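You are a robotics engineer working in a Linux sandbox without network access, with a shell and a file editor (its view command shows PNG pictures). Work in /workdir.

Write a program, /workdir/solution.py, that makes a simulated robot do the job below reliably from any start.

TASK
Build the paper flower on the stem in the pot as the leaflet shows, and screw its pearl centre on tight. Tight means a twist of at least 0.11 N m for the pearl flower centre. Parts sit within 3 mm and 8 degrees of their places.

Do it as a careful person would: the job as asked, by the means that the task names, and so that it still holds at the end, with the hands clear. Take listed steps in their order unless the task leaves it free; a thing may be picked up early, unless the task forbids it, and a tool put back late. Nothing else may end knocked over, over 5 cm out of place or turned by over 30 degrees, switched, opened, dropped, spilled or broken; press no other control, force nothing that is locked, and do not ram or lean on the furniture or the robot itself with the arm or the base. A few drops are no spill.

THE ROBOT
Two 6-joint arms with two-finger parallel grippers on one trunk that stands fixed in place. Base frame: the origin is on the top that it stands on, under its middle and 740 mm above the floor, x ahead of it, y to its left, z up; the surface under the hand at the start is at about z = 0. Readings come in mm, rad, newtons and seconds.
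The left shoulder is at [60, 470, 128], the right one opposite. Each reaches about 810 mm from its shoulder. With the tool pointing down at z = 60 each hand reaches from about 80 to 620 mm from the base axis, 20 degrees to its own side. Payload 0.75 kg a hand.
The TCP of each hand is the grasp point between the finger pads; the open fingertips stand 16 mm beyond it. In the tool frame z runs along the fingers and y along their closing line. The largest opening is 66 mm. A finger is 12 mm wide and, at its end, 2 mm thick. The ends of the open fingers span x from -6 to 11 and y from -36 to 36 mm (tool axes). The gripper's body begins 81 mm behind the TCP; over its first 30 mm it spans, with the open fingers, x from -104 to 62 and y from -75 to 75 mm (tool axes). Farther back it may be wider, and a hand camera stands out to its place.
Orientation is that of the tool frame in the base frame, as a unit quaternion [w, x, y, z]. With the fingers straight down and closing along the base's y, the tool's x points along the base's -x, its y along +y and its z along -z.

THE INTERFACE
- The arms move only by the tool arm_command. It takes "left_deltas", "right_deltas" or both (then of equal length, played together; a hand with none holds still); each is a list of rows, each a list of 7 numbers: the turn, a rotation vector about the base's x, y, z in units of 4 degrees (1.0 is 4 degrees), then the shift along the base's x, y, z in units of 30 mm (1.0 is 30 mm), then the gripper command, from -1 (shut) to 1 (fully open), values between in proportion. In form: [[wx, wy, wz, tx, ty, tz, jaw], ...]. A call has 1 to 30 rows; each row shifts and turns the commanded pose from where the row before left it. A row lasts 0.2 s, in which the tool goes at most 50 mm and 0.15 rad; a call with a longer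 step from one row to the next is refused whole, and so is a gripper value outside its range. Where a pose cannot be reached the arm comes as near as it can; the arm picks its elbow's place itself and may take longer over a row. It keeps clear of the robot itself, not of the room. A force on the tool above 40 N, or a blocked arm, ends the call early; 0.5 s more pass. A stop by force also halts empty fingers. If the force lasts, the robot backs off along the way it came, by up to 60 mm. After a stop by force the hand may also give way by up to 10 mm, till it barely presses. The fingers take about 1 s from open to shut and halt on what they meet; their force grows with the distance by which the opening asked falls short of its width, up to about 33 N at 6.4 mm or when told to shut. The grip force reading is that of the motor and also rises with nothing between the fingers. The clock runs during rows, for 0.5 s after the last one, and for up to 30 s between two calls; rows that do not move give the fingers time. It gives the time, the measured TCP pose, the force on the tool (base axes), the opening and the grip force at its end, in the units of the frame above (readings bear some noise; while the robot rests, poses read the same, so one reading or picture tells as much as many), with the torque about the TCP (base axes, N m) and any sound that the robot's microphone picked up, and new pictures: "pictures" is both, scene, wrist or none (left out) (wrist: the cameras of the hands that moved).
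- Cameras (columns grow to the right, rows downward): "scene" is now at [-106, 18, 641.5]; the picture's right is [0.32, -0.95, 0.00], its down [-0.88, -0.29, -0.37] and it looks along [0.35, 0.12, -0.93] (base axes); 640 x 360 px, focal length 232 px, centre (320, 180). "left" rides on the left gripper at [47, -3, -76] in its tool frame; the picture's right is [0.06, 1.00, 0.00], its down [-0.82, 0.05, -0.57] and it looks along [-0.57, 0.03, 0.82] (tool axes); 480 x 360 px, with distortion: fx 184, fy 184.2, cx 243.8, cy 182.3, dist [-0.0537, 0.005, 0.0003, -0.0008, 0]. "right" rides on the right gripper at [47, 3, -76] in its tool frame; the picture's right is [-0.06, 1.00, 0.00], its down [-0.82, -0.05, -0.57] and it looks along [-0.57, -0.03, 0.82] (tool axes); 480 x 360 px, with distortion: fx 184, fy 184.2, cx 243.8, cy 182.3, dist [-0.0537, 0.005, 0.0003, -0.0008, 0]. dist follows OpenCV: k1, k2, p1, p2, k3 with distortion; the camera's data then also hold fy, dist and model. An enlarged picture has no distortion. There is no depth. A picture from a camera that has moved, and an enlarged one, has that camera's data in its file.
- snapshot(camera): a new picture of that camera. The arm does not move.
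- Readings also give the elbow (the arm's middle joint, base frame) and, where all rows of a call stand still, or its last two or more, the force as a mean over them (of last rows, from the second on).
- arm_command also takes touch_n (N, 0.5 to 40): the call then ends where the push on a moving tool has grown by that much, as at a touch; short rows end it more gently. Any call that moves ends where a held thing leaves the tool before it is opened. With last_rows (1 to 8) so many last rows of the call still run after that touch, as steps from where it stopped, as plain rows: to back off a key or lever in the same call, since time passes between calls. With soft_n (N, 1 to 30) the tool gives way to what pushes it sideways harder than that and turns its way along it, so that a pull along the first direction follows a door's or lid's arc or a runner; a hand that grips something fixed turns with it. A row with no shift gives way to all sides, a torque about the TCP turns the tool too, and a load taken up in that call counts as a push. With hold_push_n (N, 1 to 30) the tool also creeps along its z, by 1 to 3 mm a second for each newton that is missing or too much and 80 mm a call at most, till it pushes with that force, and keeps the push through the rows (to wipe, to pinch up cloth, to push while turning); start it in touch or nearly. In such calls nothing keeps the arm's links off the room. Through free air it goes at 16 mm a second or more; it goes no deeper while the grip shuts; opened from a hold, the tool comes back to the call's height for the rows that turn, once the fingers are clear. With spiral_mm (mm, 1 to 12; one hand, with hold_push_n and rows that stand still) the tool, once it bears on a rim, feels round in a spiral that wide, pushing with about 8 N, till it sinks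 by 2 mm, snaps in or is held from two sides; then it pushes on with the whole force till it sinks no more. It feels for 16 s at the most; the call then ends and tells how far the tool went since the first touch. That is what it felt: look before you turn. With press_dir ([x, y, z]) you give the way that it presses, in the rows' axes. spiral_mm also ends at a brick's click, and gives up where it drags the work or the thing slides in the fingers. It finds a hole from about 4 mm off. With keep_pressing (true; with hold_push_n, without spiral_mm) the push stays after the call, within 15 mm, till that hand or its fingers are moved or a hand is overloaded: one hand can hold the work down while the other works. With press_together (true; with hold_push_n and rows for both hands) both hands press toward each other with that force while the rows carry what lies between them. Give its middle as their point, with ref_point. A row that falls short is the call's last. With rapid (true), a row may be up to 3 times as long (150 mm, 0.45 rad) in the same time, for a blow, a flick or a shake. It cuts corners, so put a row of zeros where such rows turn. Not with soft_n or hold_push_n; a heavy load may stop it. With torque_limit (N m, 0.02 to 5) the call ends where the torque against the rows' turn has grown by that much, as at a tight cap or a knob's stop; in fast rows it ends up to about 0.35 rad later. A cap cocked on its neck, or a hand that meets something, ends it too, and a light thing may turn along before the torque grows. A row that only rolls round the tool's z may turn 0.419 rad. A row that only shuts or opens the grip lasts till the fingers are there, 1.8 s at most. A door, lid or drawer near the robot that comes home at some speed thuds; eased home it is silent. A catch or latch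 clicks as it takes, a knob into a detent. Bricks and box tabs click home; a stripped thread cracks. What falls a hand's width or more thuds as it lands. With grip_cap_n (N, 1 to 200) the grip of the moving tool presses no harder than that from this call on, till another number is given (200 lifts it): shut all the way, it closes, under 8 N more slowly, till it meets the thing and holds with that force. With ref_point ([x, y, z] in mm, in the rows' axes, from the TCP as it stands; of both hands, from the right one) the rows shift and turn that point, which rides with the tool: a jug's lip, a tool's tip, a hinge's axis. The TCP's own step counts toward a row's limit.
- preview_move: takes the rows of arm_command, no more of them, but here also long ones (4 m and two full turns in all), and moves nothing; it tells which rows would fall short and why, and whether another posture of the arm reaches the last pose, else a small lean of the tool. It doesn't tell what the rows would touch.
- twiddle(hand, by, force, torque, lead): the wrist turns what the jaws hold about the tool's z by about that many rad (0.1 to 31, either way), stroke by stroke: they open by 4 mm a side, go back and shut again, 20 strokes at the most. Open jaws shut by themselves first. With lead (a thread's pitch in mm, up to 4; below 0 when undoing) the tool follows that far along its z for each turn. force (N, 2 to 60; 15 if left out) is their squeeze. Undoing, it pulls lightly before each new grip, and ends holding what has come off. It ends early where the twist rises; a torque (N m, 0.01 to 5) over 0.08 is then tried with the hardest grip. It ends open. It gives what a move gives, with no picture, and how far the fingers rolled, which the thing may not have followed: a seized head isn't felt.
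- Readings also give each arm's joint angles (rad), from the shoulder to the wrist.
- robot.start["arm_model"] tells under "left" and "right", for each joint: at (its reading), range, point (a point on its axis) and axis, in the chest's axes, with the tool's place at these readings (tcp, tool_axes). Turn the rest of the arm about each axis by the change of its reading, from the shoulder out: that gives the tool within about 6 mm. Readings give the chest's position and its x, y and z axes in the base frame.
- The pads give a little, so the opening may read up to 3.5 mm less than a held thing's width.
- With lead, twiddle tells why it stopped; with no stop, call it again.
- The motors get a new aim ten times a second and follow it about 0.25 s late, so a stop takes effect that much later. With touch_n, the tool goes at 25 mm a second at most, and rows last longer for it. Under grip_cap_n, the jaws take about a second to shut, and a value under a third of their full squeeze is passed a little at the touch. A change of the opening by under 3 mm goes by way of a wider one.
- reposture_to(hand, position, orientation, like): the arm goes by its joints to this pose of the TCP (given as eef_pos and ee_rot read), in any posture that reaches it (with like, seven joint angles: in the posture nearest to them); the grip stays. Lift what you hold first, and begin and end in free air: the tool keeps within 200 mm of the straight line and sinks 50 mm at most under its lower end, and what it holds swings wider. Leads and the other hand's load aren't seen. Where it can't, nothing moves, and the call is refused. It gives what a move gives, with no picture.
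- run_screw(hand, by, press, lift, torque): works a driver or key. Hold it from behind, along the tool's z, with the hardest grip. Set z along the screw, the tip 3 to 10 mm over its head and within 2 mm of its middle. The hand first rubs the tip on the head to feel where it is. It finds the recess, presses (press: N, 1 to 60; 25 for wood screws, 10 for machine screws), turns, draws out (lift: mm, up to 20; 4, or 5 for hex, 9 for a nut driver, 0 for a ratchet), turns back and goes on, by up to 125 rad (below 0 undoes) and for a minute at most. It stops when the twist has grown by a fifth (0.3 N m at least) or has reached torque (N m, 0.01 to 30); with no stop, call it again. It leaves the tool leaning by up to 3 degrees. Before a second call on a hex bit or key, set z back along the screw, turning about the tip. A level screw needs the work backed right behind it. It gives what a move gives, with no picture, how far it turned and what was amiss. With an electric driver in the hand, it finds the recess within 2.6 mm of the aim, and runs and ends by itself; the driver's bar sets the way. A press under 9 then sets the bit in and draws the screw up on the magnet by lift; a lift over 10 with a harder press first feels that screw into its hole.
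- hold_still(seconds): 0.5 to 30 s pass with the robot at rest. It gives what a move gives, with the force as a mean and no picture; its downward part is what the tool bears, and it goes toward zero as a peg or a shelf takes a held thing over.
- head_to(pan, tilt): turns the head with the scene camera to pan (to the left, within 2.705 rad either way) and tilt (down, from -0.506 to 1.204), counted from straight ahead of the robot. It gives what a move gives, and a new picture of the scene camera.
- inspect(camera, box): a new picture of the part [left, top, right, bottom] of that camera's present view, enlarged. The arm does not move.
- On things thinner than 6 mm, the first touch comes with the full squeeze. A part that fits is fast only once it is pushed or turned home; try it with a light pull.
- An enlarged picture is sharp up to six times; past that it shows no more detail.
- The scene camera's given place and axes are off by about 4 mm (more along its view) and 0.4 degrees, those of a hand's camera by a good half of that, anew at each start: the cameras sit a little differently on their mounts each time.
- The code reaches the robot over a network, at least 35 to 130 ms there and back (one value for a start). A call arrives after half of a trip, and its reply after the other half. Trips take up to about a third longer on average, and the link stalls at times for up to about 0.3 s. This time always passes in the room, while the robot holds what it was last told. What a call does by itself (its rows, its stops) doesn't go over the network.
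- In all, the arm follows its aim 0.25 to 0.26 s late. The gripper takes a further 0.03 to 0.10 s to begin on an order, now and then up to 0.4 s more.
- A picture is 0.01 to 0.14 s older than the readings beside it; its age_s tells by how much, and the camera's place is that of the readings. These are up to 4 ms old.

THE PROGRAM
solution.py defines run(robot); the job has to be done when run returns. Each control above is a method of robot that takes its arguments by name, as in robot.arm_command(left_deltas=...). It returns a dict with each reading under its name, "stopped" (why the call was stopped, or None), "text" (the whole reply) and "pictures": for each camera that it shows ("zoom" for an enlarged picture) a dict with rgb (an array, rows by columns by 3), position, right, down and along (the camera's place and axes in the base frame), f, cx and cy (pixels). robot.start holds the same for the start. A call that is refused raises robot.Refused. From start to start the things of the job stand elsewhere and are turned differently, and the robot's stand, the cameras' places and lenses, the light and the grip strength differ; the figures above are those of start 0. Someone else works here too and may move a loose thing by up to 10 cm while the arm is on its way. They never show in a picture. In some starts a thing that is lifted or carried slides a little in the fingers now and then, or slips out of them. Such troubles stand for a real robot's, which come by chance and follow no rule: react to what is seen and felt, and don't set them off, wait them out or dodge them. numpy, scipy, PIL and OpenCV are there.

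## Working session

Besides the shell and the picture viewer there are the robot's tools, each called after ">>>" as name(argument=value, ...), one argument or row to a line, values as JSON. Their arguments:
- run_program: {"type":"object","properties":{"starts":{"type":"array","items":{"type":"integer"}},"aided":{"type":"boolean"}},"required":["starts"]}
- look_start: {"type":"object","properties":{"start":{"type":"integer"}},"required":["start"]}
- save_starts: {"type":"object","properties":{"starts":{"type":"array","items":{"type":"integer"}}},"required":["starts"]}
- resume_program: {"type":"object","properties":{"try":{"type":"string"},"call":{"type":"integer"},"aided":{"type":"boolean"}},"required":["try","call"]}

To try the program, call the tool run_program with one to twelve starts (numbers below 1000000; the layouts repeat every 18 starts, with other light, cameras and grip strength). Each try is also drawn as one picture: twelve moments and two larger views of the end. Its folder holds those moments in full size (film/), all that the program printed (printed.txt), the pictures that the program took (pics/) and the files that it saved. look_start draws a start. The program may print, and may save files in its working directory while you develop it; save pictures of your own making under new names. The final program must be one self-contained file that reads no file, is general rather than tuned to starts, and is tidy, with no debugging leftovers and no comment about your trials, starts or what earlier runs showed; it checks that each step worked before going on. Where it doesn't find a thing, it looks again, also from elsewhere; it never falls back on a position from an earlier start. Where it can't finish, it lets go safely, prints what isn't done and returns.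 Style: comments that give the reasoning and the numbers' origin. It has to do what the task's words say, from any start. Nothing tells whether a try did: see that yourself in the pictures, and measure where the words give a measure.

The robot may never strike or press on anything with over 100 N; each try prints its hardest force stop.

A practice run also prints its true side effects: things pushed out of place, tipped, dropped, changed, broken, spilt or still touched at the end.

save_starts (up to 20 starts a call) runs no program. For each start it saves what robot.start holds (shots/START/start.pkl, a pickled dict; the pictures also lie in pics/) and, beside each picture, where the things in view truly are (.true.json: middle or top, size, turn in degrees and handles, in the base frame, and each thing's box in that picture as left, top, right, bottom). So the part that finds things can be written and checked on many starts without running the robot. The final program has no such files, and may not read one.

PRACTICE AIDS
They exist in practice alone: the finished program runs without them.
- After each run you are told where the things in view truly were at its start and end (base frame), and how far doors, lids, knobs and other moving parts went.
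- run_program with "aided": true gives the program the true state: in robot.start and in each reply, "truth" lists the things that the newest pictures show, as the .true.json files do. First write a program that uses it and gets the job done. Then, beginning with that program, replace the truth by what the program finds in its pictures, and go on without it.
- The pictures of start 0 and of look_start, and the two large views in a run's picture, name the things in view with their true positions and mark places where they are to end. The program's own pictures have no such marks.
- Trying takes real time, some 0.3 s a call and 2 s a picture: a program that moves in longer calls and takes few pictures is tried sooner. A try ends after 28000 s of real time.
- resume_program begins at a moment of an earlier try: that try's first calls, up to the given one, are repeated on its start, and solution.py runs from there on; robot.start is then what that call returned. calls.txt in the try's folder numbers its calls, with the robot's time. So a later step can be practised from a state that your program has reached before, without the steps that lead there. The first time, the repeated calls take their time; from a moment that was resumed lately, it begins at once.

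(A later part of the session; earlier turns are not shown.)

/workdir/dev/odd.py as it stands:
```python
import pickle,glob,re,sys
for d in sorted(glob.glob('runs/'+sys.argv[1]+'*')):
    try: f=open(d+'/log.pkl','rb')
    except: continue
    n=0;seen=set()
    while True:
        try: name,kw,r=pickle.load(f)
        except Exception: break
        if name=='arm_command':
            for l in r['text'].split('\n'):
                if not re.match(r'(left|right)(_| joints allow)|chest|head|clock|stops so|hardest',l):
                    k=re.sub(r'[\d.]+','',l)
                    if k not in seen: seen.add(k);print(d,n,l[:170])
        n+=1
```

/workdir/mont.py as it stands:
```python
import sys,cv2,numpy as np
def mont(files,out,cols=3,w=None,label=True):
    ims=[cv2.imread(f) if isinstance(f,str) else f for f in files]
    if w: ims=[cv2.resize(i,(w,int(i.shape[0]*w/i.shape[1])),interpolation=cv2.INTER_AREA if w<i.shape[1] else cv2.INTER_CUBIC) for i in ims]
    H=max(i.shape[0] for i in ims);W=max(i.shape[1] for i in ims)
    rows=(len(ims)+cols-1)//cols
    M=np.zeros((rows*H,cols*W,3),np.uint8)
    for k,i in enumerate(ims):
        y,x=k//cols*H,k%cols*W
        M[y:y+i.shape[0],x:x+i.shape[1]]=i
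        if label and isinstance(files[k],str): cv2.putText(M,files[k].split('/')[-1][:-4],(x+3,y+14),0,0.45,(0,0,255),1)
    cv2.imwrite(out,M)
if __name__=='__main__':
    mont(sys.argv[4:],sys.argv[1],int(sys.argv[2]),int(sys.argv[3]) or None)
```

>>> run_program(
  starts=[38,24,44,45,50,48,49,37],
  aided=true,
)

```text
start 38: the program ran to its end; ended at 1033 s after 831 calls; force stops 0; side effects: none; picture: runs/039_start38/film.png
truly, at the start (base frame, mm): weighted flower pot middle [399.0, 8.0, 99.0], turned 118.0 degrees; green paper leaf pair middle [454.0, -237.0, 18.0], turned 77.0 degrees; green stem sleeve middle [227.0, 21.0, 23.0], turned -33.0 degrees; teal paper calyx middle [105.0, -141.0, 6.0], turned 180.0 degrees; large purple petal ring middle [471.0, 305.0, 21.0], turned -97.0 degrees; pink petal ring middle [272.0, 341.0, 18.0], turned -93.0 degrees; small white petal ring middle [280.0, -341.0, 13.0], turned -137.0 degrees; yellow stamen ring middle [348.0, 207.0, 12.0], turned -1.0 degrees; pearl flower centre middle [169.0, 5.0, 12.0], turned -75.0 degrees; leaf board middle [343.0, -235.0, 3.0], turned -90.0 degrees; petal board middle [348.0, 263.0, 3.0], turned -89.0 degrees; flower leaflet middle [623.0, -74.0, 133.0], turned -93.0 degrees; orange t-shirt middle [297.0, 537.0, 40.0], its own corners (two of the hem, then the upper outer ends) [[378.0, 556.0, 11.0], [298.0, 570.0, 6.0], [224.0, 604.0, 6.0], [329.0, 459.0, 11.0]], the middle of its top edge [217.0, 499.0, 16.0], 19% lying open
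truly, at the end (base frame, mm): weighted flower pot middle [396.0, 10.0, 99.0], turned 110.0 degrees; green paper leaf pair middle [396.0, 10.0, 82.0], turned -156.0 degrees; green stem sleeve middle [397.0, 10.0, 104.0], turned -97.0 degrees; teal paper calyx middle [401.0, 10.0, 133.0], turned 11.0 degrees; large purple petal ring middle [396.0, 10.0, 154.0], turned 54.0 degrees; pink petal ring middle [396.0, 11.0, 162.0], turned 143.0 degrees; small white petal ring middle [397.0, 13.0, 170.0], turned 94.0 degrees; yellow stamen ring middle [397.0, 10.0, 181.0], turned -58.0 degrees; pearl flower centre middle [396.0, 10.0, 199.0], turned 31.0 degrees; orange t-shirt middle [297.0, 537.0, 40.0], its own corners (two of the hem, then the upper outer ends) [[378.0, 556.0, 11.0], [298.0, 570.0, 6.0], [224.0, 604.0, 6.0], [329.0, 459.0, 11.0]], the middle of its top edge [217.0, 499.0, 16.0], 19% lying open; t-shirt tray middle [383.0, 543.0, 23.0], turned -90.0 degrees; blue t-shirt middle [467.0, 549.0, 34.0], its own corners (two of the hem, then the upper outer ends) [[514.0, 572.0, 6.0], [501.0, 512.0, 5.0], [480.0, 470.0, 5.0], [436.0, 579.0, 5.0]], the middle of its top edge [480.0, 493.0, 33.0], 19% lying open; petal board middle [348.0, 263.0, 3.0], turned -89.0 degrees; leaf board middle [343.0, -235.0, 3.0], turned -90.0 degrees
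Done: all eight parts are on the stem, and the pearl is tight.

start 24: the program ran to its end; ended at 1053 s after 795 calls; force stops 0; side effects: none; picture: runs/039_start24/film.png
truly, at the start (base frame, mm): weighted flower pot middle [384.0, 8.0, 99.0], turned -170.0 degrees; green paper leaf pair middle [399.0, -147.0, 18.0], turned 154.0 degrees; green stem sleeve middle [347.0, 133.0, 29.0], turned -174.0 degrees; teal paper calyx middle [353.0, -292.0, 12.0], turned 148.0 degrees; large purple petal ring middle [482.0, 340.0, 21.0], turned -70.0 degrees; pink petal ring middle [187.0, 279.0, 16.0], turned 59.0 degrees; small white petal ring middle [213.0, -89.0, 10.0], turned 14.0 degrees; yellow stamen ring middle [157.0, 33.0, 6.0], turned 54.0 degrees; pearl flower centre middle [448.0, -281.0, 18.0], turned -73.0 degrees; leaf board middle [325.0, -229.0, 3.0], turned -87.0 degrees; petal board middle [341.0, 267.0, 3.0], turned -88.0 degrees; flower leaflet middle [630.0, 12.0, 133.0], turned -91.0 degrees
truly, at the end (base frame, mm): weighted flower pot middle [384.0, 8.0, 99.0], turned -174.0 degrees; green paper leaf pair middle [383.0, 9.0, 82.0], turned 84.0 degrees; green stem sleeve middle [384.0, 9.0, 104.0], turned -92.0 degrees; teal paper calyx middle [388.0, 8.0, 133.0], turned -2.0 degrees; large purple petal ring middle [383.0, 8.0, 154.0], turned -8.0 degrees; pink petal ring middle [383.0, 8.0, 162.0], turned -158.0 degrees; small white petal ring middle [385.0, 6.0, 170.0], turned -61.0 degrees; yellow stamen ring middle [384.0, 8.0, 181.0], turned -4.0 degrees; pearl flower centre middle [384.0, 8.0, 199.0], turned 170.0 degrees; orange t-shirt middle [297.0, 537.0, 40.0], its own corners (two of the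 hem, then the upper outer ends) [[378.0, 557.0, 11.0], [298.0, 570.0, 6.0], [224.0, 604.0, 6.0], [329.0, 459.0, 11.0]], the middle of its top edge [217.0, 499.0, 16.0], 19% lying open; t-shirt tray middle [383.0, 543.0, 23.0], turned -90.0 degrees; blue t-shirt middle [467.0, 549.0, 34.0], its own corners (two of the hem, then the upper outer ends) [[514.0, 572.0, 6.0], [501.0, 512.0, 5.0], [479.0, 470.0, 5.0], [436.0, 579.0, 5.0]], the middle of its top edge [480.0, 493.0, 33.0], 19% lying open; petal board middle [341.0, 267.0, 3.0], turned -88.0 degrees; leaf board middle [325.0, -229.0, 3.0], turned -87.0 degrees
Done: all eight parts are on the stem, and the pearl is tight.

start 44: the program ran to its end; ended at 1217 s after 945 calls; force stops 0; side effects: none; picture: runs/039_start44/film.png
truly, at the start (base frame, mm): weighted flower pot middle [371.0, -6.0, 99.0], turned 41.0 degrees; green paper leaf pair middle [447.0, -328.0, 18.0], turned -156.0 degrees; green stem sleeve middle [148.0, 44.0, 23.0], turned 166.0 degrees; teal paper calyx middle [290.0, -414.0, 9.0], turned -13.0 degrees; large purple petal ring middle [380.0, 274.0, 21.0], turned 14.0 degrees; pink petal ring middle [52.0, 125.0, 12.0], turned -89.0 degrees; small white petal ring middle [194.0, -51.0, 7.0], turned -87.0 degrees; yellow stamen ring middle [250.0, 316.0, 12.0], turned -147.0 degrees; pearl flower centre middle [63.0, -244.0, 12.0], turned -178.0 degrees; petal board middle [350.0, 253.0, 3.0], turned -89.0 degrees; leaf board middle [318.0, -266.0, 3.0], turned -88.0 degrees; flower leaflet middle [627.0, -6.0, 133.0], turned -88.0 degrees
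truly, at the end (base frame, mm): weighted flower pot middle [371.0, -10.0, 99.0], turned 22.0 degrees; green paper leaf pair middle [371.0, -11.0, 82.0], turned 147.0 degrees; green stem sleeve middle [370.0, -10.0, 104.0], turned 53.0 degrees; teal paper calyx middle [370.0, -5.0, 133.0], turned 98.0 degrees; large purple petal ring middle [371.0, -10.0, 154.0], turned 178.0 degrees; pink petal ring middle [372.0, -10.0, 162.0], turned 27.0 degrees; small white petal ring middle [370.0, -12.0, 170.0], turned -106.0 degrees; yellow stamen ring middle [371.0, -10.0, 181.0], turned 22.0 degrees; pearl flower centre middle [371.0, -10.0, 199.0], turned 58.0 degrees; orange t-shirt middle [297.0, 537.0, 40.0], its own corners (two of the hem, then the upper outer ends) [[378.0, 557.0, 11.0], [298.0, 570.0, 6.0], [224.0, 604.0, 6.0], [329.0, 459.0, 11.0]], the middle of its top edge [217.0, 499.0, 16.0], 19% lying open; t-shirt tray middle [383.0, 543.0, 23.0], turned -90.0 degrees; blue t-shirt middle [467.0, 549.0, 34.0], its own corners (two of the hem, then the upper outer ends) [[514.0, 572.0, 6.0], [501.0, 512.0, 5.0], [479.0, 470.0, 5.0], [436.0, 579.0, 5.0]], the middle of its top edge [480.0, 493.0, 33.0], 19% lying open; leaf board middle [318.0, -266.0, 3.0], turned -88.0 degrees; petal board middle [350.0, 254.0, 3.0], turned -89.0 degrees
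Setback: the pink ring is not where it was.
Done: all eight parts are on the stem, and the pearl is tight.

start 45: the program ran to its end; ended at 1124 s after 739 calls; force stops 0; side effects: none; picture: runs/039_start45/film.png
truly, at the start (base frame, mm): weighted flower pot middle [390.0, 7.0, 99.0], turned -117.0 degrees; green paper leaf pair middle [428.0, -235.0, 18.0], turned 98.0 degrees; green stem sleeve middle [129.0, 203.0, 23.0], turned -1.0 degrees; teal paper calyx middle [303.0, -372.0, 11.0], turned 129.0 degrees; large purple petal ring middle [403.0, 330.0, 21.0], turned 90.0 degrees; pink petal ring middle [154.0, 18.0, 12.0], turned 121.0 degrees; small white petal ring middle [108.0, -168.0, 7.0], turned 76.0 degrees; yellow stamen ring middle [477.0, 186.0, 12.0], turned -156.0 degrees; pearl flower centre middle [189.0, -294.0, 16.0], turned -165.0 degrees; leaf board middle [343.0, -235.0, 3.0], turned -90.0 degrees; petal board middle [343.0, 265.0, 3.0], turned -90.0 degrees; flower leaflet middle [624.0, 0.0, 133.0], turned -89.0 degrees
truly, at the end (base frame, mm): weighted flower pot middle [390.0, 7.0, 99.0], turned -117.0 degrees; green paper leaf pair middle [390.0, 6.0, 82.0], turned -31.0 degrees; large purple petal ring middle [389.0, 7.0, 154.0], turned -120.0 degrees; pink petal ring middle [389.0, 6.0, 162.0], turned -91.0 degrees; small white petal ring middle [397.0, -2.0, 193.0], turned -121.0 degrees; yellow stamen ring middle [477.0, 186.0, 12.0], turned -156.0 degrees; pearl flower centre middle [189.0, -294.0, 16.0], turned -165.0 degrees; orange t-shirt middle [297.0, 537.0, 40.0], its own corners (two of the hem, then the upper outer ends) [[378.0, 556.0, 11.0], [298.0, 570.0, 6.0], [224.0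, 604.0, 6.0], [329.0, 459.0, 11.0]], the middle of its top edge [217.0, 499.0, 16.0], 19% lying open; t-shirt tray middle [383.0, 543.0, 23.0], turned -90.0 degrees; blue t-shirt middle [467.0, 549.0, 34.0], its own corners (two of the hem, then the upper outer ends) [[514.0, 572.0, 6.0], [501.0, 512.0, 5.0], [480.0, 470.0, 5.0], [436.0, 579.0, 5.0]], the middle of its top edge [480.0, 493.0, 33.0], 19% lying open; petal board middle [343.0, 265.0, 3.0], turned -90.0 degrees; leaf board middle [343.0, -235.0, 3.0], turned -90.0 degrees
Setback: the right arm was stopped: stopped in row 30 (right hand): the held thing left the tool; the commanded pose is now the measured one.
Setback: no hand can take the white ring as it lies.
Setback: the white ring is nowhere to be seen.
Setback: the white ring is nowhere to be seen.
Setback: the white ring is not where it was.
Setback: the white ring is nowhere to be seen.
Setback: the white ring is not where it was.
Setback: the white ring is not where it was.
Setback: no hand can take the white ring as it lies.
Giving up: 9 attempts have failed.
Not done: the white ring is not on the stem.
Not done: the stamen ring is not on the stem.
Not done: the pearl is not on the stem.
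Not done: the pearl is not screwed tight.

start 50: the program ran to its end; ended at 889 s after 779 calls; force stops 0; side effects: none; picture: runs/039_start50/film.png
truly, at the start (base frame, mm): weighted flower pot middle [215.0, -81.0, 99.0], turned -76.0 degrees; green paper leaf pair middle [280.0, -347.0, 18.0], turned 80.0 degrees; green stem sleeve middle [275.0, 79.0, 29.0], turned -22.0 degrees; teal paper calyx middle [55.0, -236.0, 6.0], turned 78.0 degrees; large purple petal ring middle [442.0, 227.0, 21.0], turned 29.0 degrees; pink petal ring middle [199.0, 220.0, 17.0], turned -40.0 degrees; small white petal ring middle [436.0, -78.0, 7.0], turned 153.0 degrees; yellow stamen ring middle [437.0, 82.0, 12.0], turned 27.0 degrees; pearl flower centre middle [406.0, -225.0, 18.0], turned -63.0 degrees; petal board middle [343.0, 165.0, 3.0], turned -90.0 degrees; leaf board middle [346.0, -344.0, 3.0], turned -97.0 degrees; flower leaflet middle [621.0, -116.0, 133.0], turned -90.0 degrees; orange t-shirt middle [297.0, 437.0, 40.0], its own corners (two of the hem, then the upper outer ends) [[378.0, 457.0, 11.0], [298.0, 470.0, 6.0], [224.0, 504.0, 6.0], [329.0, 359.0, 11.0]], the middle of its top edge [217.0, 399.0, 16.0], 19% lying open; t-shirt tray middle [383.0, 443.0, 23.0], turned -90.0 degrees; blue t-shirt middle [467.0, 449.0, 34.0], its own corners (two of the hem, then the upper outer ends) [[514.0, 472.0, 6.0], [501.0, 412.0, 5.0], [479.0, 370.0, 5.0], [436.0, 479.0, 5.0]], the middle of its top edge [480.0, 393.0, 33.0], 19% lying open
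truly, at the end (base frame, mm): weighted flower pot middle [214.0, -76.0, 99.0], turned -84.0 degrees; green paper leaf pair middle [214.0, -77.0, 82.0], turned -167.0 degrees; green stem sleeve middle [214.0, -76.0, 104.0], turned 63.0 degrees; teal paper calyx middle [216.0, -73.0, 133.0], turned 71.0 degrees; large purple petal ring middle [214.0, -77.0, 154.0], turned 101.0 degrees; pink petal ring middle [214.0, -76.0, 162.0], turned 71.0 degrees; small white petal ring middle [211.0, -75.0, 170.0], turned 156.0 degrees; yellow stamen ring middle [214.0, -77.0, 181.0], turned -77.0 degrees; pearl flower centre middle [214.0, -76.0, 199.0], turned -47.0 degrees; orange t-shirt middle [297.0, 437.0, 40.0], its own corners (two of the hem, then the upper outer ends) [[378.0, 457.0, 11.0], [298.0, 470.0, 6.0], [224.0, 504.0, 6.0], [329.0, 359.0, 11.0]], the middle of its top edge [217.0, 399.0, 16.0], 19% lying open; t-shirt tray middle [383.0, 443.0, 23.0], turned -90.0 degrees; leaf board middle [346.0, -344.0, 3.0], turned -97.0 degrees; blue t-shirt middle [467.0, 449.0, 34.0], its own corners (two of the hem, then the upper outer ends) [[514.0, 472.0, 6.0], [501.0, 412.0, 5.0], [479.0, 370.0, 5.0], [436.0, 479.0, 5.0]], the middle of its top edge [480.0, 393.0, 33.0], 19% lying open; petal board middle [343.0, 165.0, 3.0], turned -90.0 degrees
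Done: all eight parts are on the stem, and the pearl is tight.

start 48: the program ran to its end; ended at 592 s after 442 calls; force stops 0; side effects: none; picture: runs/039_start48/film.png
truly, at the start (base frame, mm): weighted flower pot middle [266.0, 9.0, 99.0], turned -91.0 degrees; green paper leaf pair middle [416.0, -126.0, 18.0], turned 27.0 degrees; green stem sleeve middle [274.0, 352.0, 29.0], turned -162.0 degrees; teal paper calyx middle [391.0, -366.0, 12.0], turned 32.0 degrees; large purple petal ring middle [366.0, 170.0, 21.0], turned -92.0 degrees; pink petal ring middle [111.0, 240.0, 12.0], turned 166.0 degrees; small white petal ring middle [105.0, -133.0, 7.0], turned 119.0 degrees; yellow stamen ring middle [90.0, 130.0, 6.0], turned -158.0 degrees; pearl flower centre middle [125.0, -364.0, 12.0], turned 15.0 degrees; leaf board middle [350.0, -244.0, 3.0], turned -87.0 degrees; petal board middle [352.0, 260.0, 3.0], turned -92.0 degrees; flower leaflet middle [625.0, -2.0, 133.0], turned -91.0 degrees
truly, at the end (base frame, mm): weighted flower pot middle [266.0, 9.0, 99.0], turned -91.0 degrees; green paper leaf pair middle [266.0, 10.0, 82.0], turned 13.0 degrees; green stem sleeve middle [266.0, 9.0, 104.0], turned -80.0 degrees; large purple petal ring middle [265.0, 9.0, 154.0], turned 46.0 degrees; pink petal ring middle [266.0, 9.0, 162.0], turned 76.0 degrees; small white petal ring middle [264.0, 7.0, 170.0], turned -127.0 degrees; yellow stamen ring middle [267.0, 9.0, 181.0], turned -155.0 degrees; pearl flower centre middle [125.0, -364.0, 12.0], turned 15.0 degrees; orange t-shirt middle [297.0, 537.0, 40.0], its own corners (two of the hem, then the upper outer ends) [[378.0, 556.0, 11.0], [298.0, 570.0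, 6.0], [224.0, 604.0, 6.0], [329.0, 459.0, 11.0]], the middle of its top edge [217.0, 499.0, 16.0], 19% lying open; t-shirt tray middle [383.0, 543.0, 23.0], turned -90.0 degrees; blue t-shirt middle [467.0, 549.0, 34.0], its own corners (two of the hem, then the upper outer ends) [[514.0, 572.0, 6.0], [501.0, 512.0, 5.0], [480.0, 470.0, 5.0], [436.0, 579.0, 5.0]], the middle of its top edge [480.0, 493.0, 33.0], 19% lying open; petal board middle [352.0, 260.0, 3.0], turned -92.0 degrees; leaf board middle [350.0, -244.0, 3.0], turned -87.0 degrees
Setback: the left arm was stopped: it cannot go that far.
Setback: the right arm was stopped: it cannot go that far.
Setback: the right arm was stopped: it cannot go that far.
Setback: the right arm was stopped: it cannot go that far.
Setback: the right arm was stopped: it cannot go that far.
Setback: the right arm was stopped: it cannot go that far.
Setback: the right arm was stopped: it cannot go that far.
Setback: the right arm was stopped: it cannot go that far.
Setback: the right arm was stopped: it cannot go that far.
Setback: the right arm was stopped: it cannot go that far.
Giving up: 9 attempts have failed.
Not done: the pearl is not on the stem.
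Not done: the pearl is not screwed tight.

start 49: the program ran to its end; ended at 995 s after 747 calls; force stops 0; side effects: none; picture: runs/039_start49/film.png
truly, at the start (base frame, mm): weighted flower pot middle [240.0, 1.0, 99.0], turned 150.0 degrees; green paper leaf pair middle [420.0, -270.0, 18.0], turned 81.0 degrees; green stem sleeve middle [163.0, 143.0, 10.0], turned -90.0 degrees; teal paper calyx middle [99.0, -205.0, 6.0], turned 174.0 degrees; large purple petal ring middle [367.0, 354.0, 21.0], turned -85.0 degrees; pink petal ring middle [208.0, 284.0, 18.0], turned -111.0 degrees; small white petal ring middle [315.0, -253.0, 13.0], turned -68.0 degrees; yellow stamen ring middle [407.0, 13.0, 6.0], turned 91.0 degrees; pearl flower centre middle [196.0, -366.0, 17.0], turned 93.0 degrees; leaf board middle [343.0, -235.0, 3.0], turned -90.0 degrees; petal board middle [343.0, 265.0, 3.0], turned -90.0 degrees; flower leaflet middle [621.0, 3.0, 133.0], turned -93.0 degrees; orange t-shirt middle [297.0, 537.0, 40.0], its own corners (two of the hem, then the upper outer ends) [[378.0, 556.0, 11.0], [298.0, 570.0, 6.0], [224.0, 604.0, 6.0], [329.0, 459.0, 11.0]], the middle of its top edge [217.0, 499.0, 16.0], 19% lying open
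truly, at the end (base frame, mm): weighted flower pot middle [239.0, 3.0, 99.0], turned 146.0 degrees; green paper leaf pair middle [239.0, 3.0, 82.0], turned -28.0 degrees; teal paper calyx middle [242.0, 4.0, 133.0], turned 29.0 degrees; large purple petal ring middle [238.0, 2.0, 154.0], turned -176.0 degrees; pink petal ring middle [238.0, 2.0, 162.0], turned -86.0 degrees; small white petal ring middle [236.0, 2.0, 170.0], turned -171.0 degrees; yellow stamen ring middle [239.0, 3.0, 181.0], turned 58.0 degrees; pearl flower centre middle [239.0, 3.0, 199.0], turned -25.0 degrees; orange t-shirt middle [297.0, 537.0, 40.0], its own corners (two of the hem, then the upper outer ends) [[378.0, 556.0, 11.0], [298.0, 570.0, 6.0], [224.0, 604.0, 6.0], [329.0, 459.0, 11.0]], the middle of its top edge [217.0, 499.0, 16.0], 19% lying open; t-shirt tray middle [383.0, 543.0, 23.0], turned -90.0 degrees; blue t-shirt middle [467.0, 549.0, 34.0], its own corners (two of the hem, then the upper outer ends) [[514.0, 572.0, 6.0], [501.0, 512.0, 5.0], [480.0, 470.0, 5.0], [436.0, 579.0, 5.0]], the middle of its top edge [480.0, 493.0, 33.0], 19% lying open; petal board middle [343.0, 265.0, 3.0], turned -90.0 degrees; leaf board middle [343.0, -235.0, 3.0], turned -90.0 degrees
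Setback: the pink ring is not where it was.
Done: all eight parts are on the stem, and the pearl is tight.

start 37: the program ran to its end; ended at 953 s after 791 calls; force stops 0; side effects: none; picture: runs/039_start37/film.png
truly, at the start (base frame, mm): weighted flower pot middle [238.0, -17.0, 99.0], turned -1.0 degrees; green paper leaf pair middle [452.0, -240.0, 18.0], turned -68.0 degrees; green stem sleeve middle [473.0, 9.0, 23.0], turned 54.0 degrees; teal paper calyx middle [300.0, -328.0, 12.0], turned 83.0 degrees; large purple petal ring middle [490.0, 313.0, 21.0], turned 32.0 degrees; pink petal ring middle [263.0, 135.0, 18.0], turned -114.0 degrees; small white petal ring middle [141.0, -229.0, 7.0], turned 82.0 degrees; yellow stamen ring middle [416.0, -51.0, 6.0], turned -86.0 degrees; pearl flower centre middle [107.0, -97.0, 12.0], turned 26.0 degrees; leaf board middle [343.0, -235.0, 3.0], turned -90.0 degrees; petal board middle [346.0, 256.0, 3.0], turned -93.0 degrees; flower leaflet middle [624.0, -20.0, 133.0], turned -91.0 degrees
truly, at the end (base frame, mm): weighted flower pot middle [238.0, -16.0, 99.0], turned -3.0 degrees; green paper leaf pair middle [237.0, -15.0, 82.0], turned 69.0 degrees; green stem sleeve middle [238.0, -15.0, 104.0], turned 58.0 degrees; teal paper calyx middle [238.0, -21.0, 133.0], turned -88.0 degrees; large purple petal ring middle [238.0, -16.0, 154.0], turned 157.0 degrees; pink petal ring middle [239.0, -16.0, 162.0], turned 7.0 degrees; small white petal ring middle [235.0, -15.0, 170.0], turned 140.0 degrees; yellow stamen ring middle [238.0, -17.0, 181.0], turned -40.0 degrees; pearl flower centre middle [238.0, -16.0, 199.0], turned 97.0 degrees; orange t-shirt middle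 [297.0, 537.0, 40.0], its own corners (two of the hem, then the upper outer ends) [[378.0, 556.0, 11.0], [298.0, 570.0, 6.0], [224.0, 604.0, 6.0], [329.0, 459.0, 11.0]], the middle of its top edge [217.0, 499.0, 16.0], 19% lying open; t-shirt tray middle [383.0, 543.0, 23.0], turned -90.0 degrees; blue t-shirt middle [467.0, 549.0, 34.0], its own corners (two of the hem, then the upper outer ends) [[514.0, 572.0, 6.0], [501.0, 512.0, 5.0], [480.0, 470.0, 5.0], [436.0, 579.0, 5.0]], the middle of its top edge [480.0, 493.0, 33.0], 19% lying open; petal board middle [346.0, 256.0, 3.0], turned -93.0 degrees; leaf board middle [343.0, -235.0, 3.0], turned -90.0 degrees
Setback: the leaf pair is not where it was.
Done: all eight parts are on the stem, and the pearl is tight.
```

```bash
cd /workdir; ls runs/039_start48 | grep -v "^o[0-9]" | head -30; ./py dev/odd.py 039; grep -E "SETB|choose_grip|STATE" runs/039_start48/trace.txt | cut -c1-200; grep -E "SETB|choose_grip|STATE" runs/039_start45/trace.txt | cut -c1-200
```

```text
calls.txt
film
film.png
log.pkl
pics
printed.txt
solution.py
state_0.pkl
state_1.pkl
state_2.pkl
state_3.pkl
state_4.pkl
state_5.pkl
state_6.pkl
state_7.pkl
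trace.txt
runs/039_start45 282 stopped in row 30 (right hand): the held thing left the tool; the commanded pose is now the measured one
runs/039_start48 319 left hand out of reach, approached as far as the arm can: row 6 (row 6: the arm would meet the robot's body; short by 3.0 mm and 0.035 rad)
runs/039_start48 368 right hand out of reach, approached as far as the arm can: row 10 (row 10: the arm would meet the robot's body; short by 3.0 mm and 0.017 rad)
[62 0s] STATE 0 call 62
[63 0s] choose_grip leaf pair right [ 0.3  0.  20.5] lean 26.0 side 0.0 spin 72.0
[99 0s] STATE 1 call 99
[100 0s] choose_grip sleeve left [-10.6   0.   42.9] lean 26.0 side 0.0 spin 42.0
[145 0s] STATE 2 call 145
[146 0s] choose_grip calyx right [ 0.3  0.  20.5] lean 26.0 side 0.0 spin -18.0
[181 0s] STATE 3 call 181
[182 0s] choose_grip purple ring left [ 0.3  0.  20.5] lean 26.0 side 0.0 spin -18.0
[221 0s] STATE 4 call 221
[222 0s] choose_grip pink ring left [ 0.3  0.  20.5] lean 26.0 side 0.0 spin 132.0
[263 0s] STATE 5 call 263
[264 0s] choose_grip white ring right [ 0.3  0.  20.5] lean 26.0 side 0.0 spin -30.0
[312 0s] STATE 6 call 312
[313 0s] choose_grip stamen ring left [ 0.3  0.  20.5] lean 26.0 side 0.0 spin 96.0
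[319 436s] SETBACK the left arm was stopped: it cannot go that far
[329 0s] choose_grip stamen ring left [ 0.3  0.  20.5] lean 26.0 side 0.0 spin 174.0
[366 0s] STATE 7 call 366
[367 0s] choose_grip None
[367 0s] choose_grip pick pearl right [-0.1  0.  20.5] lean 30.0 side 0.0 spin -30.0
[368 498s] SETBACK the right arm was stopped: it cannot go that far
[376 0s] choose_grip None
[376 0s] choose_grip pick pearl right [-0.1  0.  20.5] lean 30.0 side 0.0 spin -30.0
[377 510s] SETBACK the right arm was stopped: it cannot go that far
[385 0s] choose_grip None
[385 0s] choose_grip pick pearl right [-0.1  0.  20.5] lean 30.0 side 0.0 spin -30.0
[386 521s] SETBACK the right arm was stopped: it cannot go that far
[394 0s] choose_grip None
[394 0s] choose_grip pick pearl right [-0.1  0.  20.5] lean 30.0 side 0.0 spin -30.0
[395 532s] SETBACK the right arm was stopped: it cannot go that far
[403 0s] choose_grip None
[403 0s] choose_grip pick pearl right [-0.1  0.  20.5] lean 30.0 side 0.0 spin -30.0
[404 543s] SETBACK the right arm was stopped: it cannot go that far
[412 0s] choose_grip None
[412 0s] choose_grip pick pearl right [-0.1  0.  20.5] lean 30.0 side 0.0 spin -30.0
[413 554s] SETBACK the right arm was stopped: it cannot go that far
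[421 0s] choose_grip None
[421 0s] choose_grip pick pearl right [-0.1  0.  20.5] lean 30.0 side 0.0 spin -30.0
[422 564s] SETBACK the right arm was stopped: it cannot go that far
[430 0s] choose_grip None
[430 0s] choose_grip pick pearl right [-0.1  0.  20.5] lean 30.0 side 0.0 spin -30.0
[431 575s] SETBACK the right arm was stopped: it cannot go that far
[439 0s] choose_grip None
[439 0s] choose_grip pick pearl right [-0.1  0.  20.5] lean 30.0 side 0.0 spin -30.0
[440 586s] SETBACK the right arm was stopped: it cannot go that far
[440 586s] SETBACK 9 attempts have failed
[60 0s] STATE 0 call 60
[61 0s] choose_grip leaf pair right [ 0.3  0.  20.5] lean 26.0 side 0.0 spin 114.0
[102 0s] STATE 1 call 102
[103 0s] choose_grip sleeve left [-10.6   0.   42.9] lean 26.0 side 0.0 spin 66.0
[151 0s] STATE 2 call 151
[152 0s] choose_grip calyx right [ 0.3  0.  20.5] lean 26.0 side 0.0 spin -36.0
[189 0s] STATE 3 call 189
[190 0s] choose_grip purple ring left [ 0.3  0.  20.5] lean 26.0 side 0.0 spin 84.0
[227 0s] STATE 4 call 227
[228 0s] choose_grip pink ring left [ 0.3  0.  20.5] lean 26.0 side 0.0 spin 48.0
[271 0s] STATE 5 call 271
[272 0s] choose_grip white ring right [ 0.3  0.  20.5] lean 26.0 side 0.0 spin -24.0
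[282 417s] SETBACK the right arm was stopped: stopped in row 30 (right hand): the held thing left the tool; the commanded pose is now the measured one
[330 0s] choose_grip None
[330 0s] SETBACK no hand can take the white ring as it lies
[392 0s] SETBACK the white ring is nowhere to be seen
[450 0s] SETBACK the white ring is nowhere to be seen
[512 0s] choose_grip white ring right [ 0.3  0.  20.5] lean 26.0 side 0.0 spin 66.0
[514 0s] SETBACK the white ring is not where it was
[575 0s] SETBACK the white ring is nowhere to be seen
[635 0s] choose_grip None
[635 0s] choose_grip pick white ring left [ 5.1  0.  20.5] lean -30.0 side 0.0 spin 96.0
[637 0s] SETBACK the white ring is not where it was
[689 0s] choose_grip white ring left [ 0.3  0.  20.5] lean 26.0 side 0.0 spin 114.0
[691 0s] SETBACK the white ring is not where it was
[737 0s] choose_grip None
[737 0s] SETBACK no hand can take the white ring as it lies
[737 0s] SETBACK 9 attempts have failed
```

View /workdir/runs/039_start48/film.png

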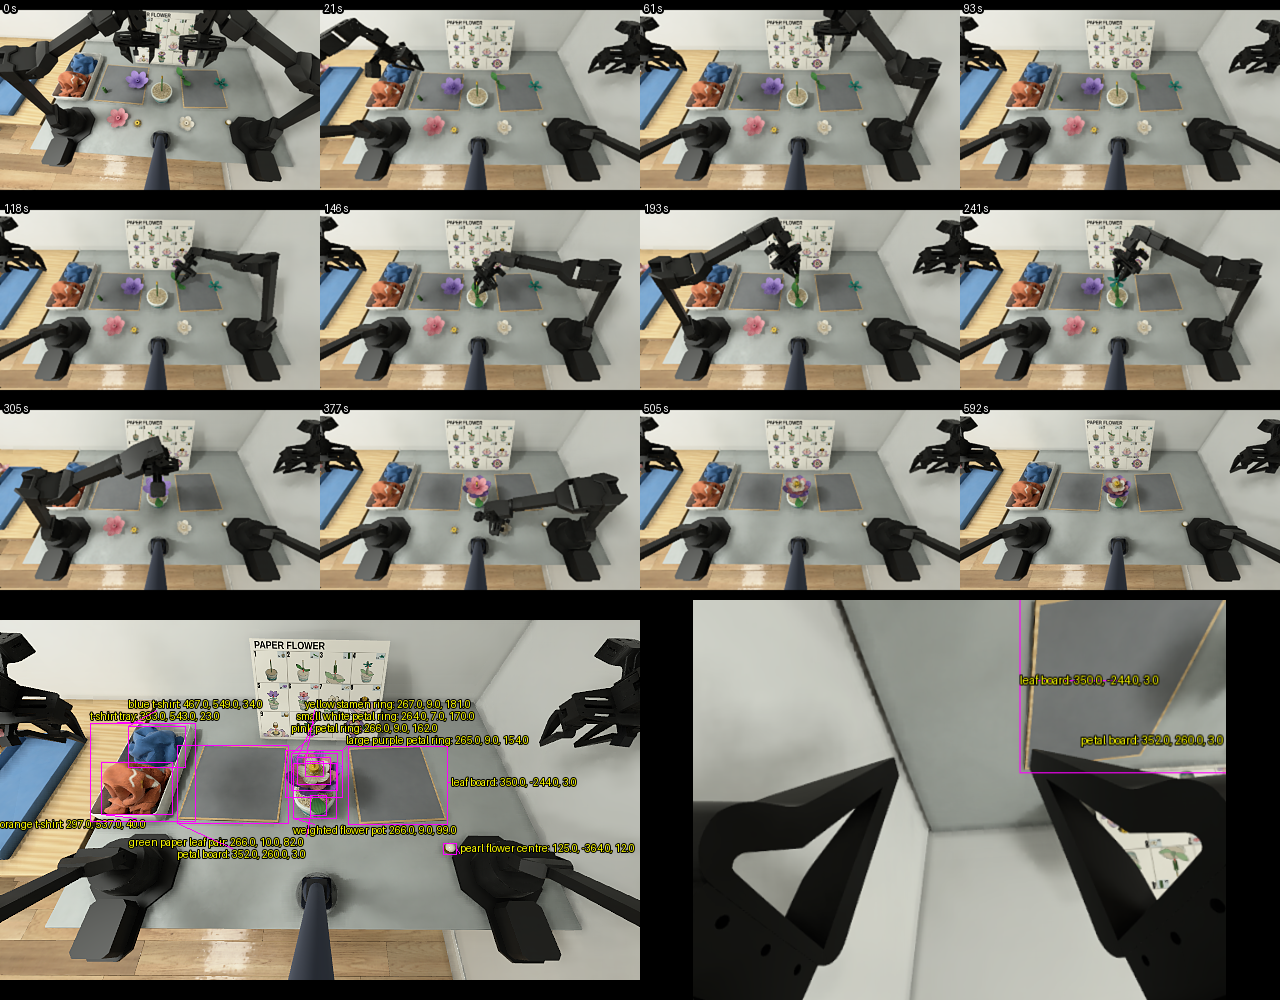

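View /workdir/runs/039_start45/film.png

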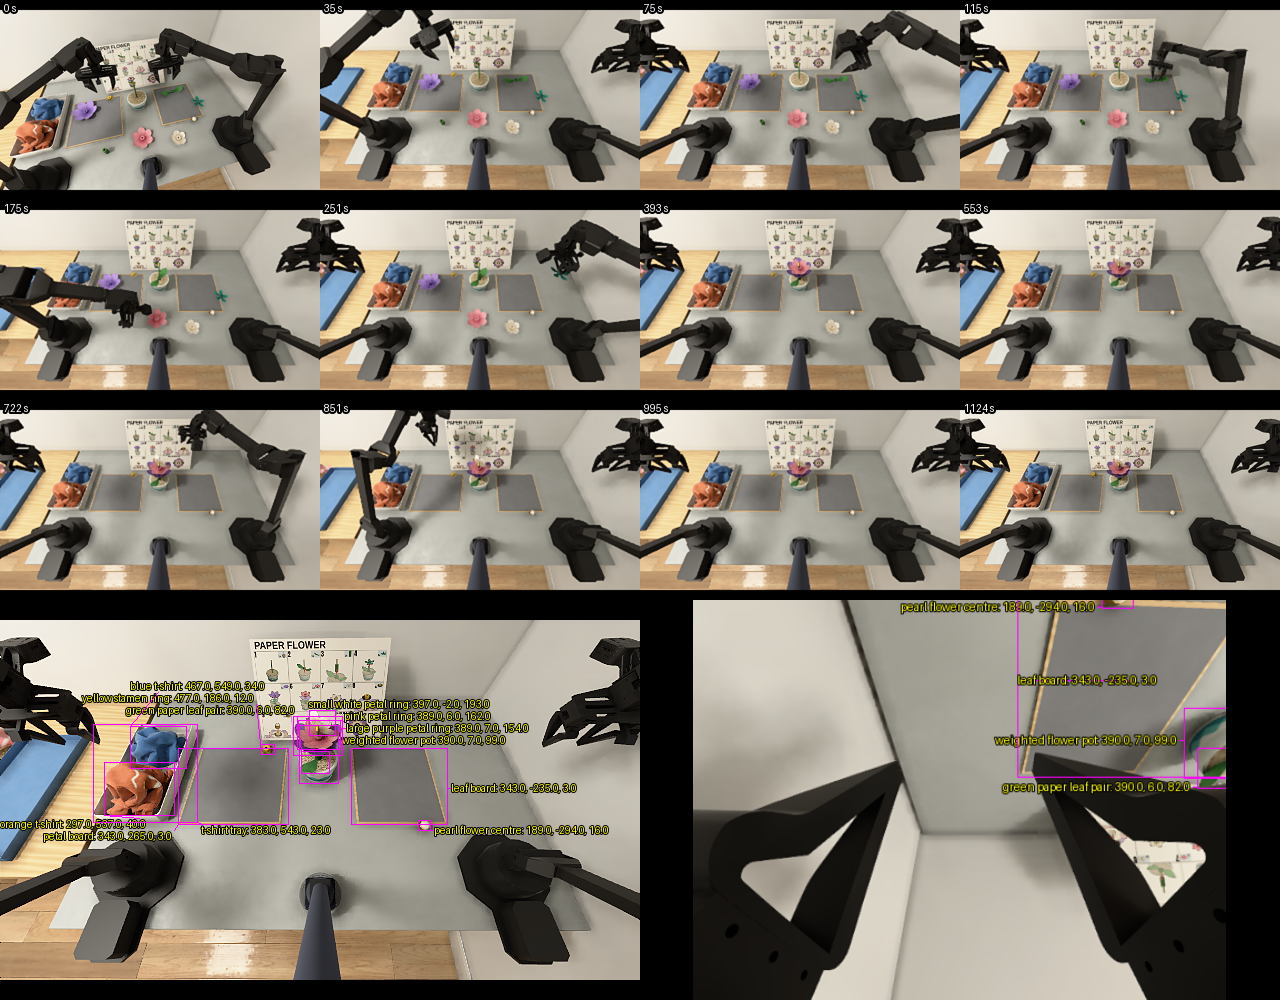

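```bash
cd /workdir && cat dev/pv.py; cat lib.py; cat dev/calls.py; ./py dev/calls.py 039_start48 366 371 right; ./py dev/calls.py 039_start48 314 321 left; cat dev/grips.py
```

```text
def run(robot):
    robot=_R[0]=Rec(robot,600);job=Job(robot);job.room.things[POT]=np.array([[300,-30,220,0,STEM_TOP]])
    job.survey.stand_back();job.room.things[POT]=np.array([[900,0,1,0,1]])
    rng=np.random.default_rng(1);out=[]
    for arm in job.arms:
        N=60000
        a,b=turn(2,rng.uniform(-np.pi,np.pi,(2,N)))
        tools=shift(rng.uniform(0,500,N),rng.uniform(-60,560,N)*arm.side,np.where(rng.random(N)<.7,22,rng.uniform(80,230,N)))@a@turn(1,np.pi-rng.uniform(0,50,N)*DEG)@b
        q=arm.joints_for(tools);c=arm.clearance(q,40,floor=False);ch=arm.clearance(arm.joints_for(shift(z=90)@tools),40,floor=False)
        ok=np.where((c>0)&(c<24)&(ch>0))[0][:250]
        for i in ok:
            try: corners=[arm.q]+arm.route(arm.joints_for(shift(z=90)@tools[i]))
            except Setback: continue
            path=np.concatenate([[arm.aim]]+[np.linspace(a,b,1+18//(len(corners)-1))[1:] for a,b in zip(corners,corners[1:])]+[arm.joints_for(shift(z=np.arange(80,-1,-10.))@tools[i])])
            poses=arm.chain.forward(path)
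            rows=np.c_[rotvec(poses[1:]@inverse(poses[:-1]))/(4*DEG),np.diff(poses[:,:3,3],axis=0)/30,np.full(len(path)-1,0.2)]
            try: r=robot.preview_move(**{arm.hand+'_deltas':rows.tolist()})
            except robot.Refused as e: out.append((arm.hand,path,'REF '+str(e)));continue
            out.append((arm.hand,path,r['text']))
            _pk.dump((robot.start,out),open('pv.pkl','wb'))
import pickle,glob,sys,json,time,os
for _f in sorted(glob.glob('/workdir/src/*.py')): exec(compile(open(_f).read(),_f,'exec'))
from mont import mont
np.set_printoptions(precision=2,suppress=True,linewidth=170)
def rundir(n):
    a=str(n).split('.');return glob.glob(f'/workdir/runs/{int(a[0]):03d}_start'+(a[1] if len(a)>1 else '*'))[0]
class Pic(dict):
    def __missing__(s,k):
        if k=='rgb': return cv2.imread(s['file'])[...,::-1].copy()
        raise KeyError(k)
def load(n):
    d=rundir(n);f=open(d+'/log.pkl','rb');L=[]
    while True:
        try:L.append(pickle.load(f))
        except Exception:break
    for c in('scene','left','right','zoom'):
        fs=sorted(glob.glob(d+f'/pics/*_{c}.png'),key=lambda x:int(os.path.basename(x).split('_')[0]));rs=[(kw,r) for _,kw,r in L if c in r['pictures']]
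        if len(fs)!=len(rs): fs=fs[-len(rs):] if len(fs)>len(rs) else [None]*(len(rs)-len(fs))+fs
        for f,(kw,r) in zip(fs,rs): r['pictures'][c]=Pic(r['pictures'][c],file=f,camera=kw.get('camera','scene') if c=='zoom' else c)
    return L
def truth(L):
    T={}
    for x in L:
        for t in x[2].get('truth',[]):T.setdefault(t['name'],t)
    return T
def calib(n,step=1,force=False):
    L=load(n);cal=Calibration(L[0][2]);fn=f'/workdir/dev/cal_{n}.pkl'
    if os.path.exists(fn) and not force: cal.x,cal.boards,cal.covariance=pickle.load(open(fn,'rb'));return cal
    v=View([r for k,_,r in L if k=='head_to'][0]['pictures']['scene'],'scene',cal);cal.find_boards(v);cal.add(v)
    for h in HANDS:
        for r in [r for k,kw,r in L[1:] if h in r['pictures']][::step]: cal.add(View(r['pictures'][h],h,cal))
    pickle.dump((cal.x,cal.boards,cal.covariance),open(fn,'wb'));return cal
def views(L,cal,kind='zoom'): return [View(r['pictures'][kind],r['pictures'][kind]['camera'],cal) for k,kw,r in L if kind in r['pictures']]
def bgr(v,g=1): return (255*(np.clip(v.rgb if hasattr(v,'rgb') else v,0,255)/255)**g)[...,::-1].astype(np.uint8).copy()
def dots(im,px,col=(0,0,255),r=1,k=1):
    for p in np.reshape(px,(-1,2)): cv2.circle(im,tuple(int(x) for x in np.round(((p+.5)*k-.5)*16)),int(r*16),col,-1,cv2.LINE_AA,4)
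    return im
def filepic(f): return Pic(json.load(open(f[:-4]+'.json')),file=f)
def loadrun(n):
    L=load(n);cal=Calibration(L[0][2]);cal.x,cal.boards,cal.covariance,index=pickle.load(open(rundir(n)+'/cal.pkl','rb'))[:4]
    for cam in ('scene','left','right'):
        for v in views(L,cal,cam)[:10]:
            px=v.project(apply(np.array(cal.board_poses()),np.r_[circle(60,0,40),circle(110,0,80)]));c=sample(blur(v.rgb,1.5),px[v.inside(px,3)]);c=c[c.max(1)>0.5*np.percentile(v.rgb,70)]
            cal.greys[cam]+=list(c/c.mean(1,keepdims=True))
    return L,cal,index
NAMES=dict(zip(['green paper leaf pair','green stem sleeve','teal paper calyx','large purple petal ring','pink petal ring','small white petal ring','yellow stamen ring','pearl flower centre'],PARTS))
def show(v,p,pose,g=.8,col=(0,0,255),im=None):
    return dots(bgr(v,g) if im is None else im,v.project(apply(pose,np.concatenate([l.points for l in p.lines(apply(inverse(pose),v.eye))]))),col,r=1.2)
def loadstate(n):
    L=load(n);cal=Calibration(L[0][2]);d=pickle.load(open(sorted(glob.glob(rundir(n)+'/state_*.pkl'))[0],'rb'))
    cal.x,cal.boards,cal.greys,cal.fingertips=d['x'],d['boards'],d['greys'],d['tips'];return L,cal
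def hs(h): return f"{h[:3,3]} lean {np.arctan2(h[0,2],-h[2,2])/DEG:.1f} side {h[1,2]/DEG:.1f} spin {np.arctan2(h[1,0],h[1,1])/DEG:.1f}"
def resumed(n,base):
    L=load(n);d=pickle.load(open(sorted(glob.glob(rundir(base)+'/state_*.pkl'))[-1],'rb'));cal=Calibration(d['start'])
    cal.x,cal.boards,cal.greys,cal.fingertips=d['x'],d['boards'],d['greys'],d['tips'];return L,cal
def zooms(L,cal,cam=None):
    return [(View(r['pictures']['zoom'],kw['camera'],cal),{t['name'].split()[0]:t for t in r.get('truth',[])},r['pictures']['zoom']['file']) for k,kw,r in L if k=='inspect' and cam in(None,kw['camera'])]
import pickle,sys,numpy as np
run,a,b=sys.argv[1],int(sys.argv[2]),int(sys.argv[3]);hand=sys.argv[4] if len(sys.argv)>4 else 'right'
f=open(f'runs/{run}/log.pkl','rb');n=0
while n<=b:
    try: name,kw,d=pickle.load(f)
    except EOFError: break
    if n>=a and name=='arm_command':
        print(n,len(list(kw.values())[0]),d['clock'],d[hand+'_eef_pos'],d[hand+'_joint angles'],d[hand+'_force'],d[hand+'_gripper_width'],[l for l in d['text'].split('\n') if not l.startswith(('left','chest','head','right','clock'))])
    n+=1
368 11 498.5 [131.7, -356.5, 86.9] [0.944, -0.25, 0.0, 2.429, 0.044, 1.463, 0.042] [1.6, -0.6, 4.0] 66.1 []
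369 15 502.1 [128.2, -357.2, 252.7] [0.956, -0.436, 0.0, 1.998, 0.052, 2.079, 0.079] [1.8, -0.1, -5.7] 66.1 []
370 11 504.9 [247.7, -479.9, 301.5] [-0.07, -0.696, 0.0, 1.934, 0.016, 1.648, -0.073] [1.7, 2.3, -3.8] 66.1 []
314 18 430.7 [91.7, 128.0, 97.5] [1.468, 0.326, 0.0, 1.639, 0.019, 1.623, -0.066] [-0.5, 10.2, 0.4] 66.1 []
316 6 432.6 [92.5, 127.5, 46.9] [1.503, 0.401, 0.0, 1.707, -0.044, 1.478, -0.164] [0.1, -2.0, 3.9] 58.0 []
317 2 433.6 [92.5, 127.5, 46.7] [1.501, 0.401, 0.0, 1.707, -0.044, 1.478, -0.164] [0.0, -3.2, -1.6] 58.0 []
319 7 435.5 [92.0, 128.8, 27.5] [1.532, 0.426, 0.0, 1.742, -0.096, 1.41, -0.255] [2.2, -3.6, 3.9] 36.0 []
320 21 440.3 [92.3, 129.8, 266.8] [1.532, 0.236, 0.0, 1.197, -0.117, 2.143, -0.363] [-0.6, 11.9, -6.0] 36.0 []
321 17 444.3 [247.8, 479.6, 299.5] [-0.077, -0.7, 0.0, 1.943, 0.023, 1.637, -0.073] [4.5, -0.3, 6.5] 36.0 []
from lib import *
def mk(n):
    st=pickle.load(open(f'shots/{n}/start.pkl','rb'))
    class R: start=st;Refused=KeyError
    job=Job(R);T={}
    for c in('scene','left','right'):
        for t in json.load(open(f'shots/{n}/pics/000_{c}.true.json'))['things']: T[t['name']]=t
    c=job.calibration
    c.boards=[shift(*T[b]['centre'][:2],6)@turn(2,(T[b]['yaw']+90)*DEG) if b in T else shift(343,y,6) for b,y in(('petal board',260),('leaf board',-250))]
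    job.room.boxes=np.r_[WALLS,NEIGHBOUR+c.boards[0][:3,3]*[0,1,0]]
    l=T.get('flower leaflet',dict(centre=[621,0],yaw=-90));job.room.leaflet=shift(*l['centre'][:2])@turn(2,(l['yaw']+90)*DEG)@shift(-98)@LEAFLET_STAND
    job.survey.note_pot(np.array(T['weighted flower pot']['centre']))
    for a in job.arms: a.q=a.chain.solve(shift(250,480*a.side,300)@turn(1,165*DEG))
    return job,T
if __name__=='__main__':
  for n in range(18):
    try: job,T=mk(n)
    except KeyError as e: print(n,'no',e);continue
    poses={}
    for name,p in NAMES.items():
        if name in T:
            t=T[name];poses[p]=shift(*t['centre'][:2],job.calibration.floor(np.array(t['centre']),10))
            if n==13 and p is PEARL: poses[p]=shift(201,-362,5.5)@motion([.24,-.27,0,0,0,0])
            job.survey.note_part(p,poses[p])
    print(n,end=' ')
    for p in PARTS:
        if p in(LEAVES,PURPLE):
            job.survey.find_part=lambda q:Sighting(poses[q],1,None)
            def pick(part,s,grip):
                po,=best_of(job.free_spots(part,*grip),'');print('EARLY',part.name,grip.arm.hand,hs(grip.hold)[20:],job.bench_merits(grip.arm,part,poses[part]@inverse(grip.hold)).round(),po[:3,3],end=' | ');poses[part]=po;job.survey.note_part(part,po)
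            job.pick=pick;job.put_down=lambda a:0;job.make_room(p)
        if p in poses:
            g=job.choose_grip(p,poses[p],30)
            if g: print(f"{p.name[:4]} {g.arm.hand[0]}{np.arctan2(g.hold[0,2],-g.hold[2,2])/DEG:.0f} {job.bench_merits(g.arm,p,poses[p]@inverse(g.hold)):.0f}/{job.stem_merits(g.arm,p,g.hold).max():.0f}",end=' | ')
            else:
                def pick(part,s,grip): print(p.name,'ASIDE',hs(grip.hold),job.bench_merits(grip.arm,p,poses[p]@inverse(grip.hold)),end=' | ');raise KeyError
                job.pick=pick
                try: job.set_aside(p,Sighting(poses[p],1,None))
                except KeyError: pass
                except Setback as e: print(e,end=' | ')
            del job.room.things[p]
        else: print(p.name[:4],'?',end=' | ')
        job.survey.stack.append(p);job.survey.note_pot(job.survey.pot)
    w=job.choose_wrench(job.survey.pot+UP*(seat_of(PEARL)+7));print('W',w.grip.arm.hand[0],hs(w.grip.hold).split('lean')[1][:6],round(2*w.swing/DEG),flush=True)
```

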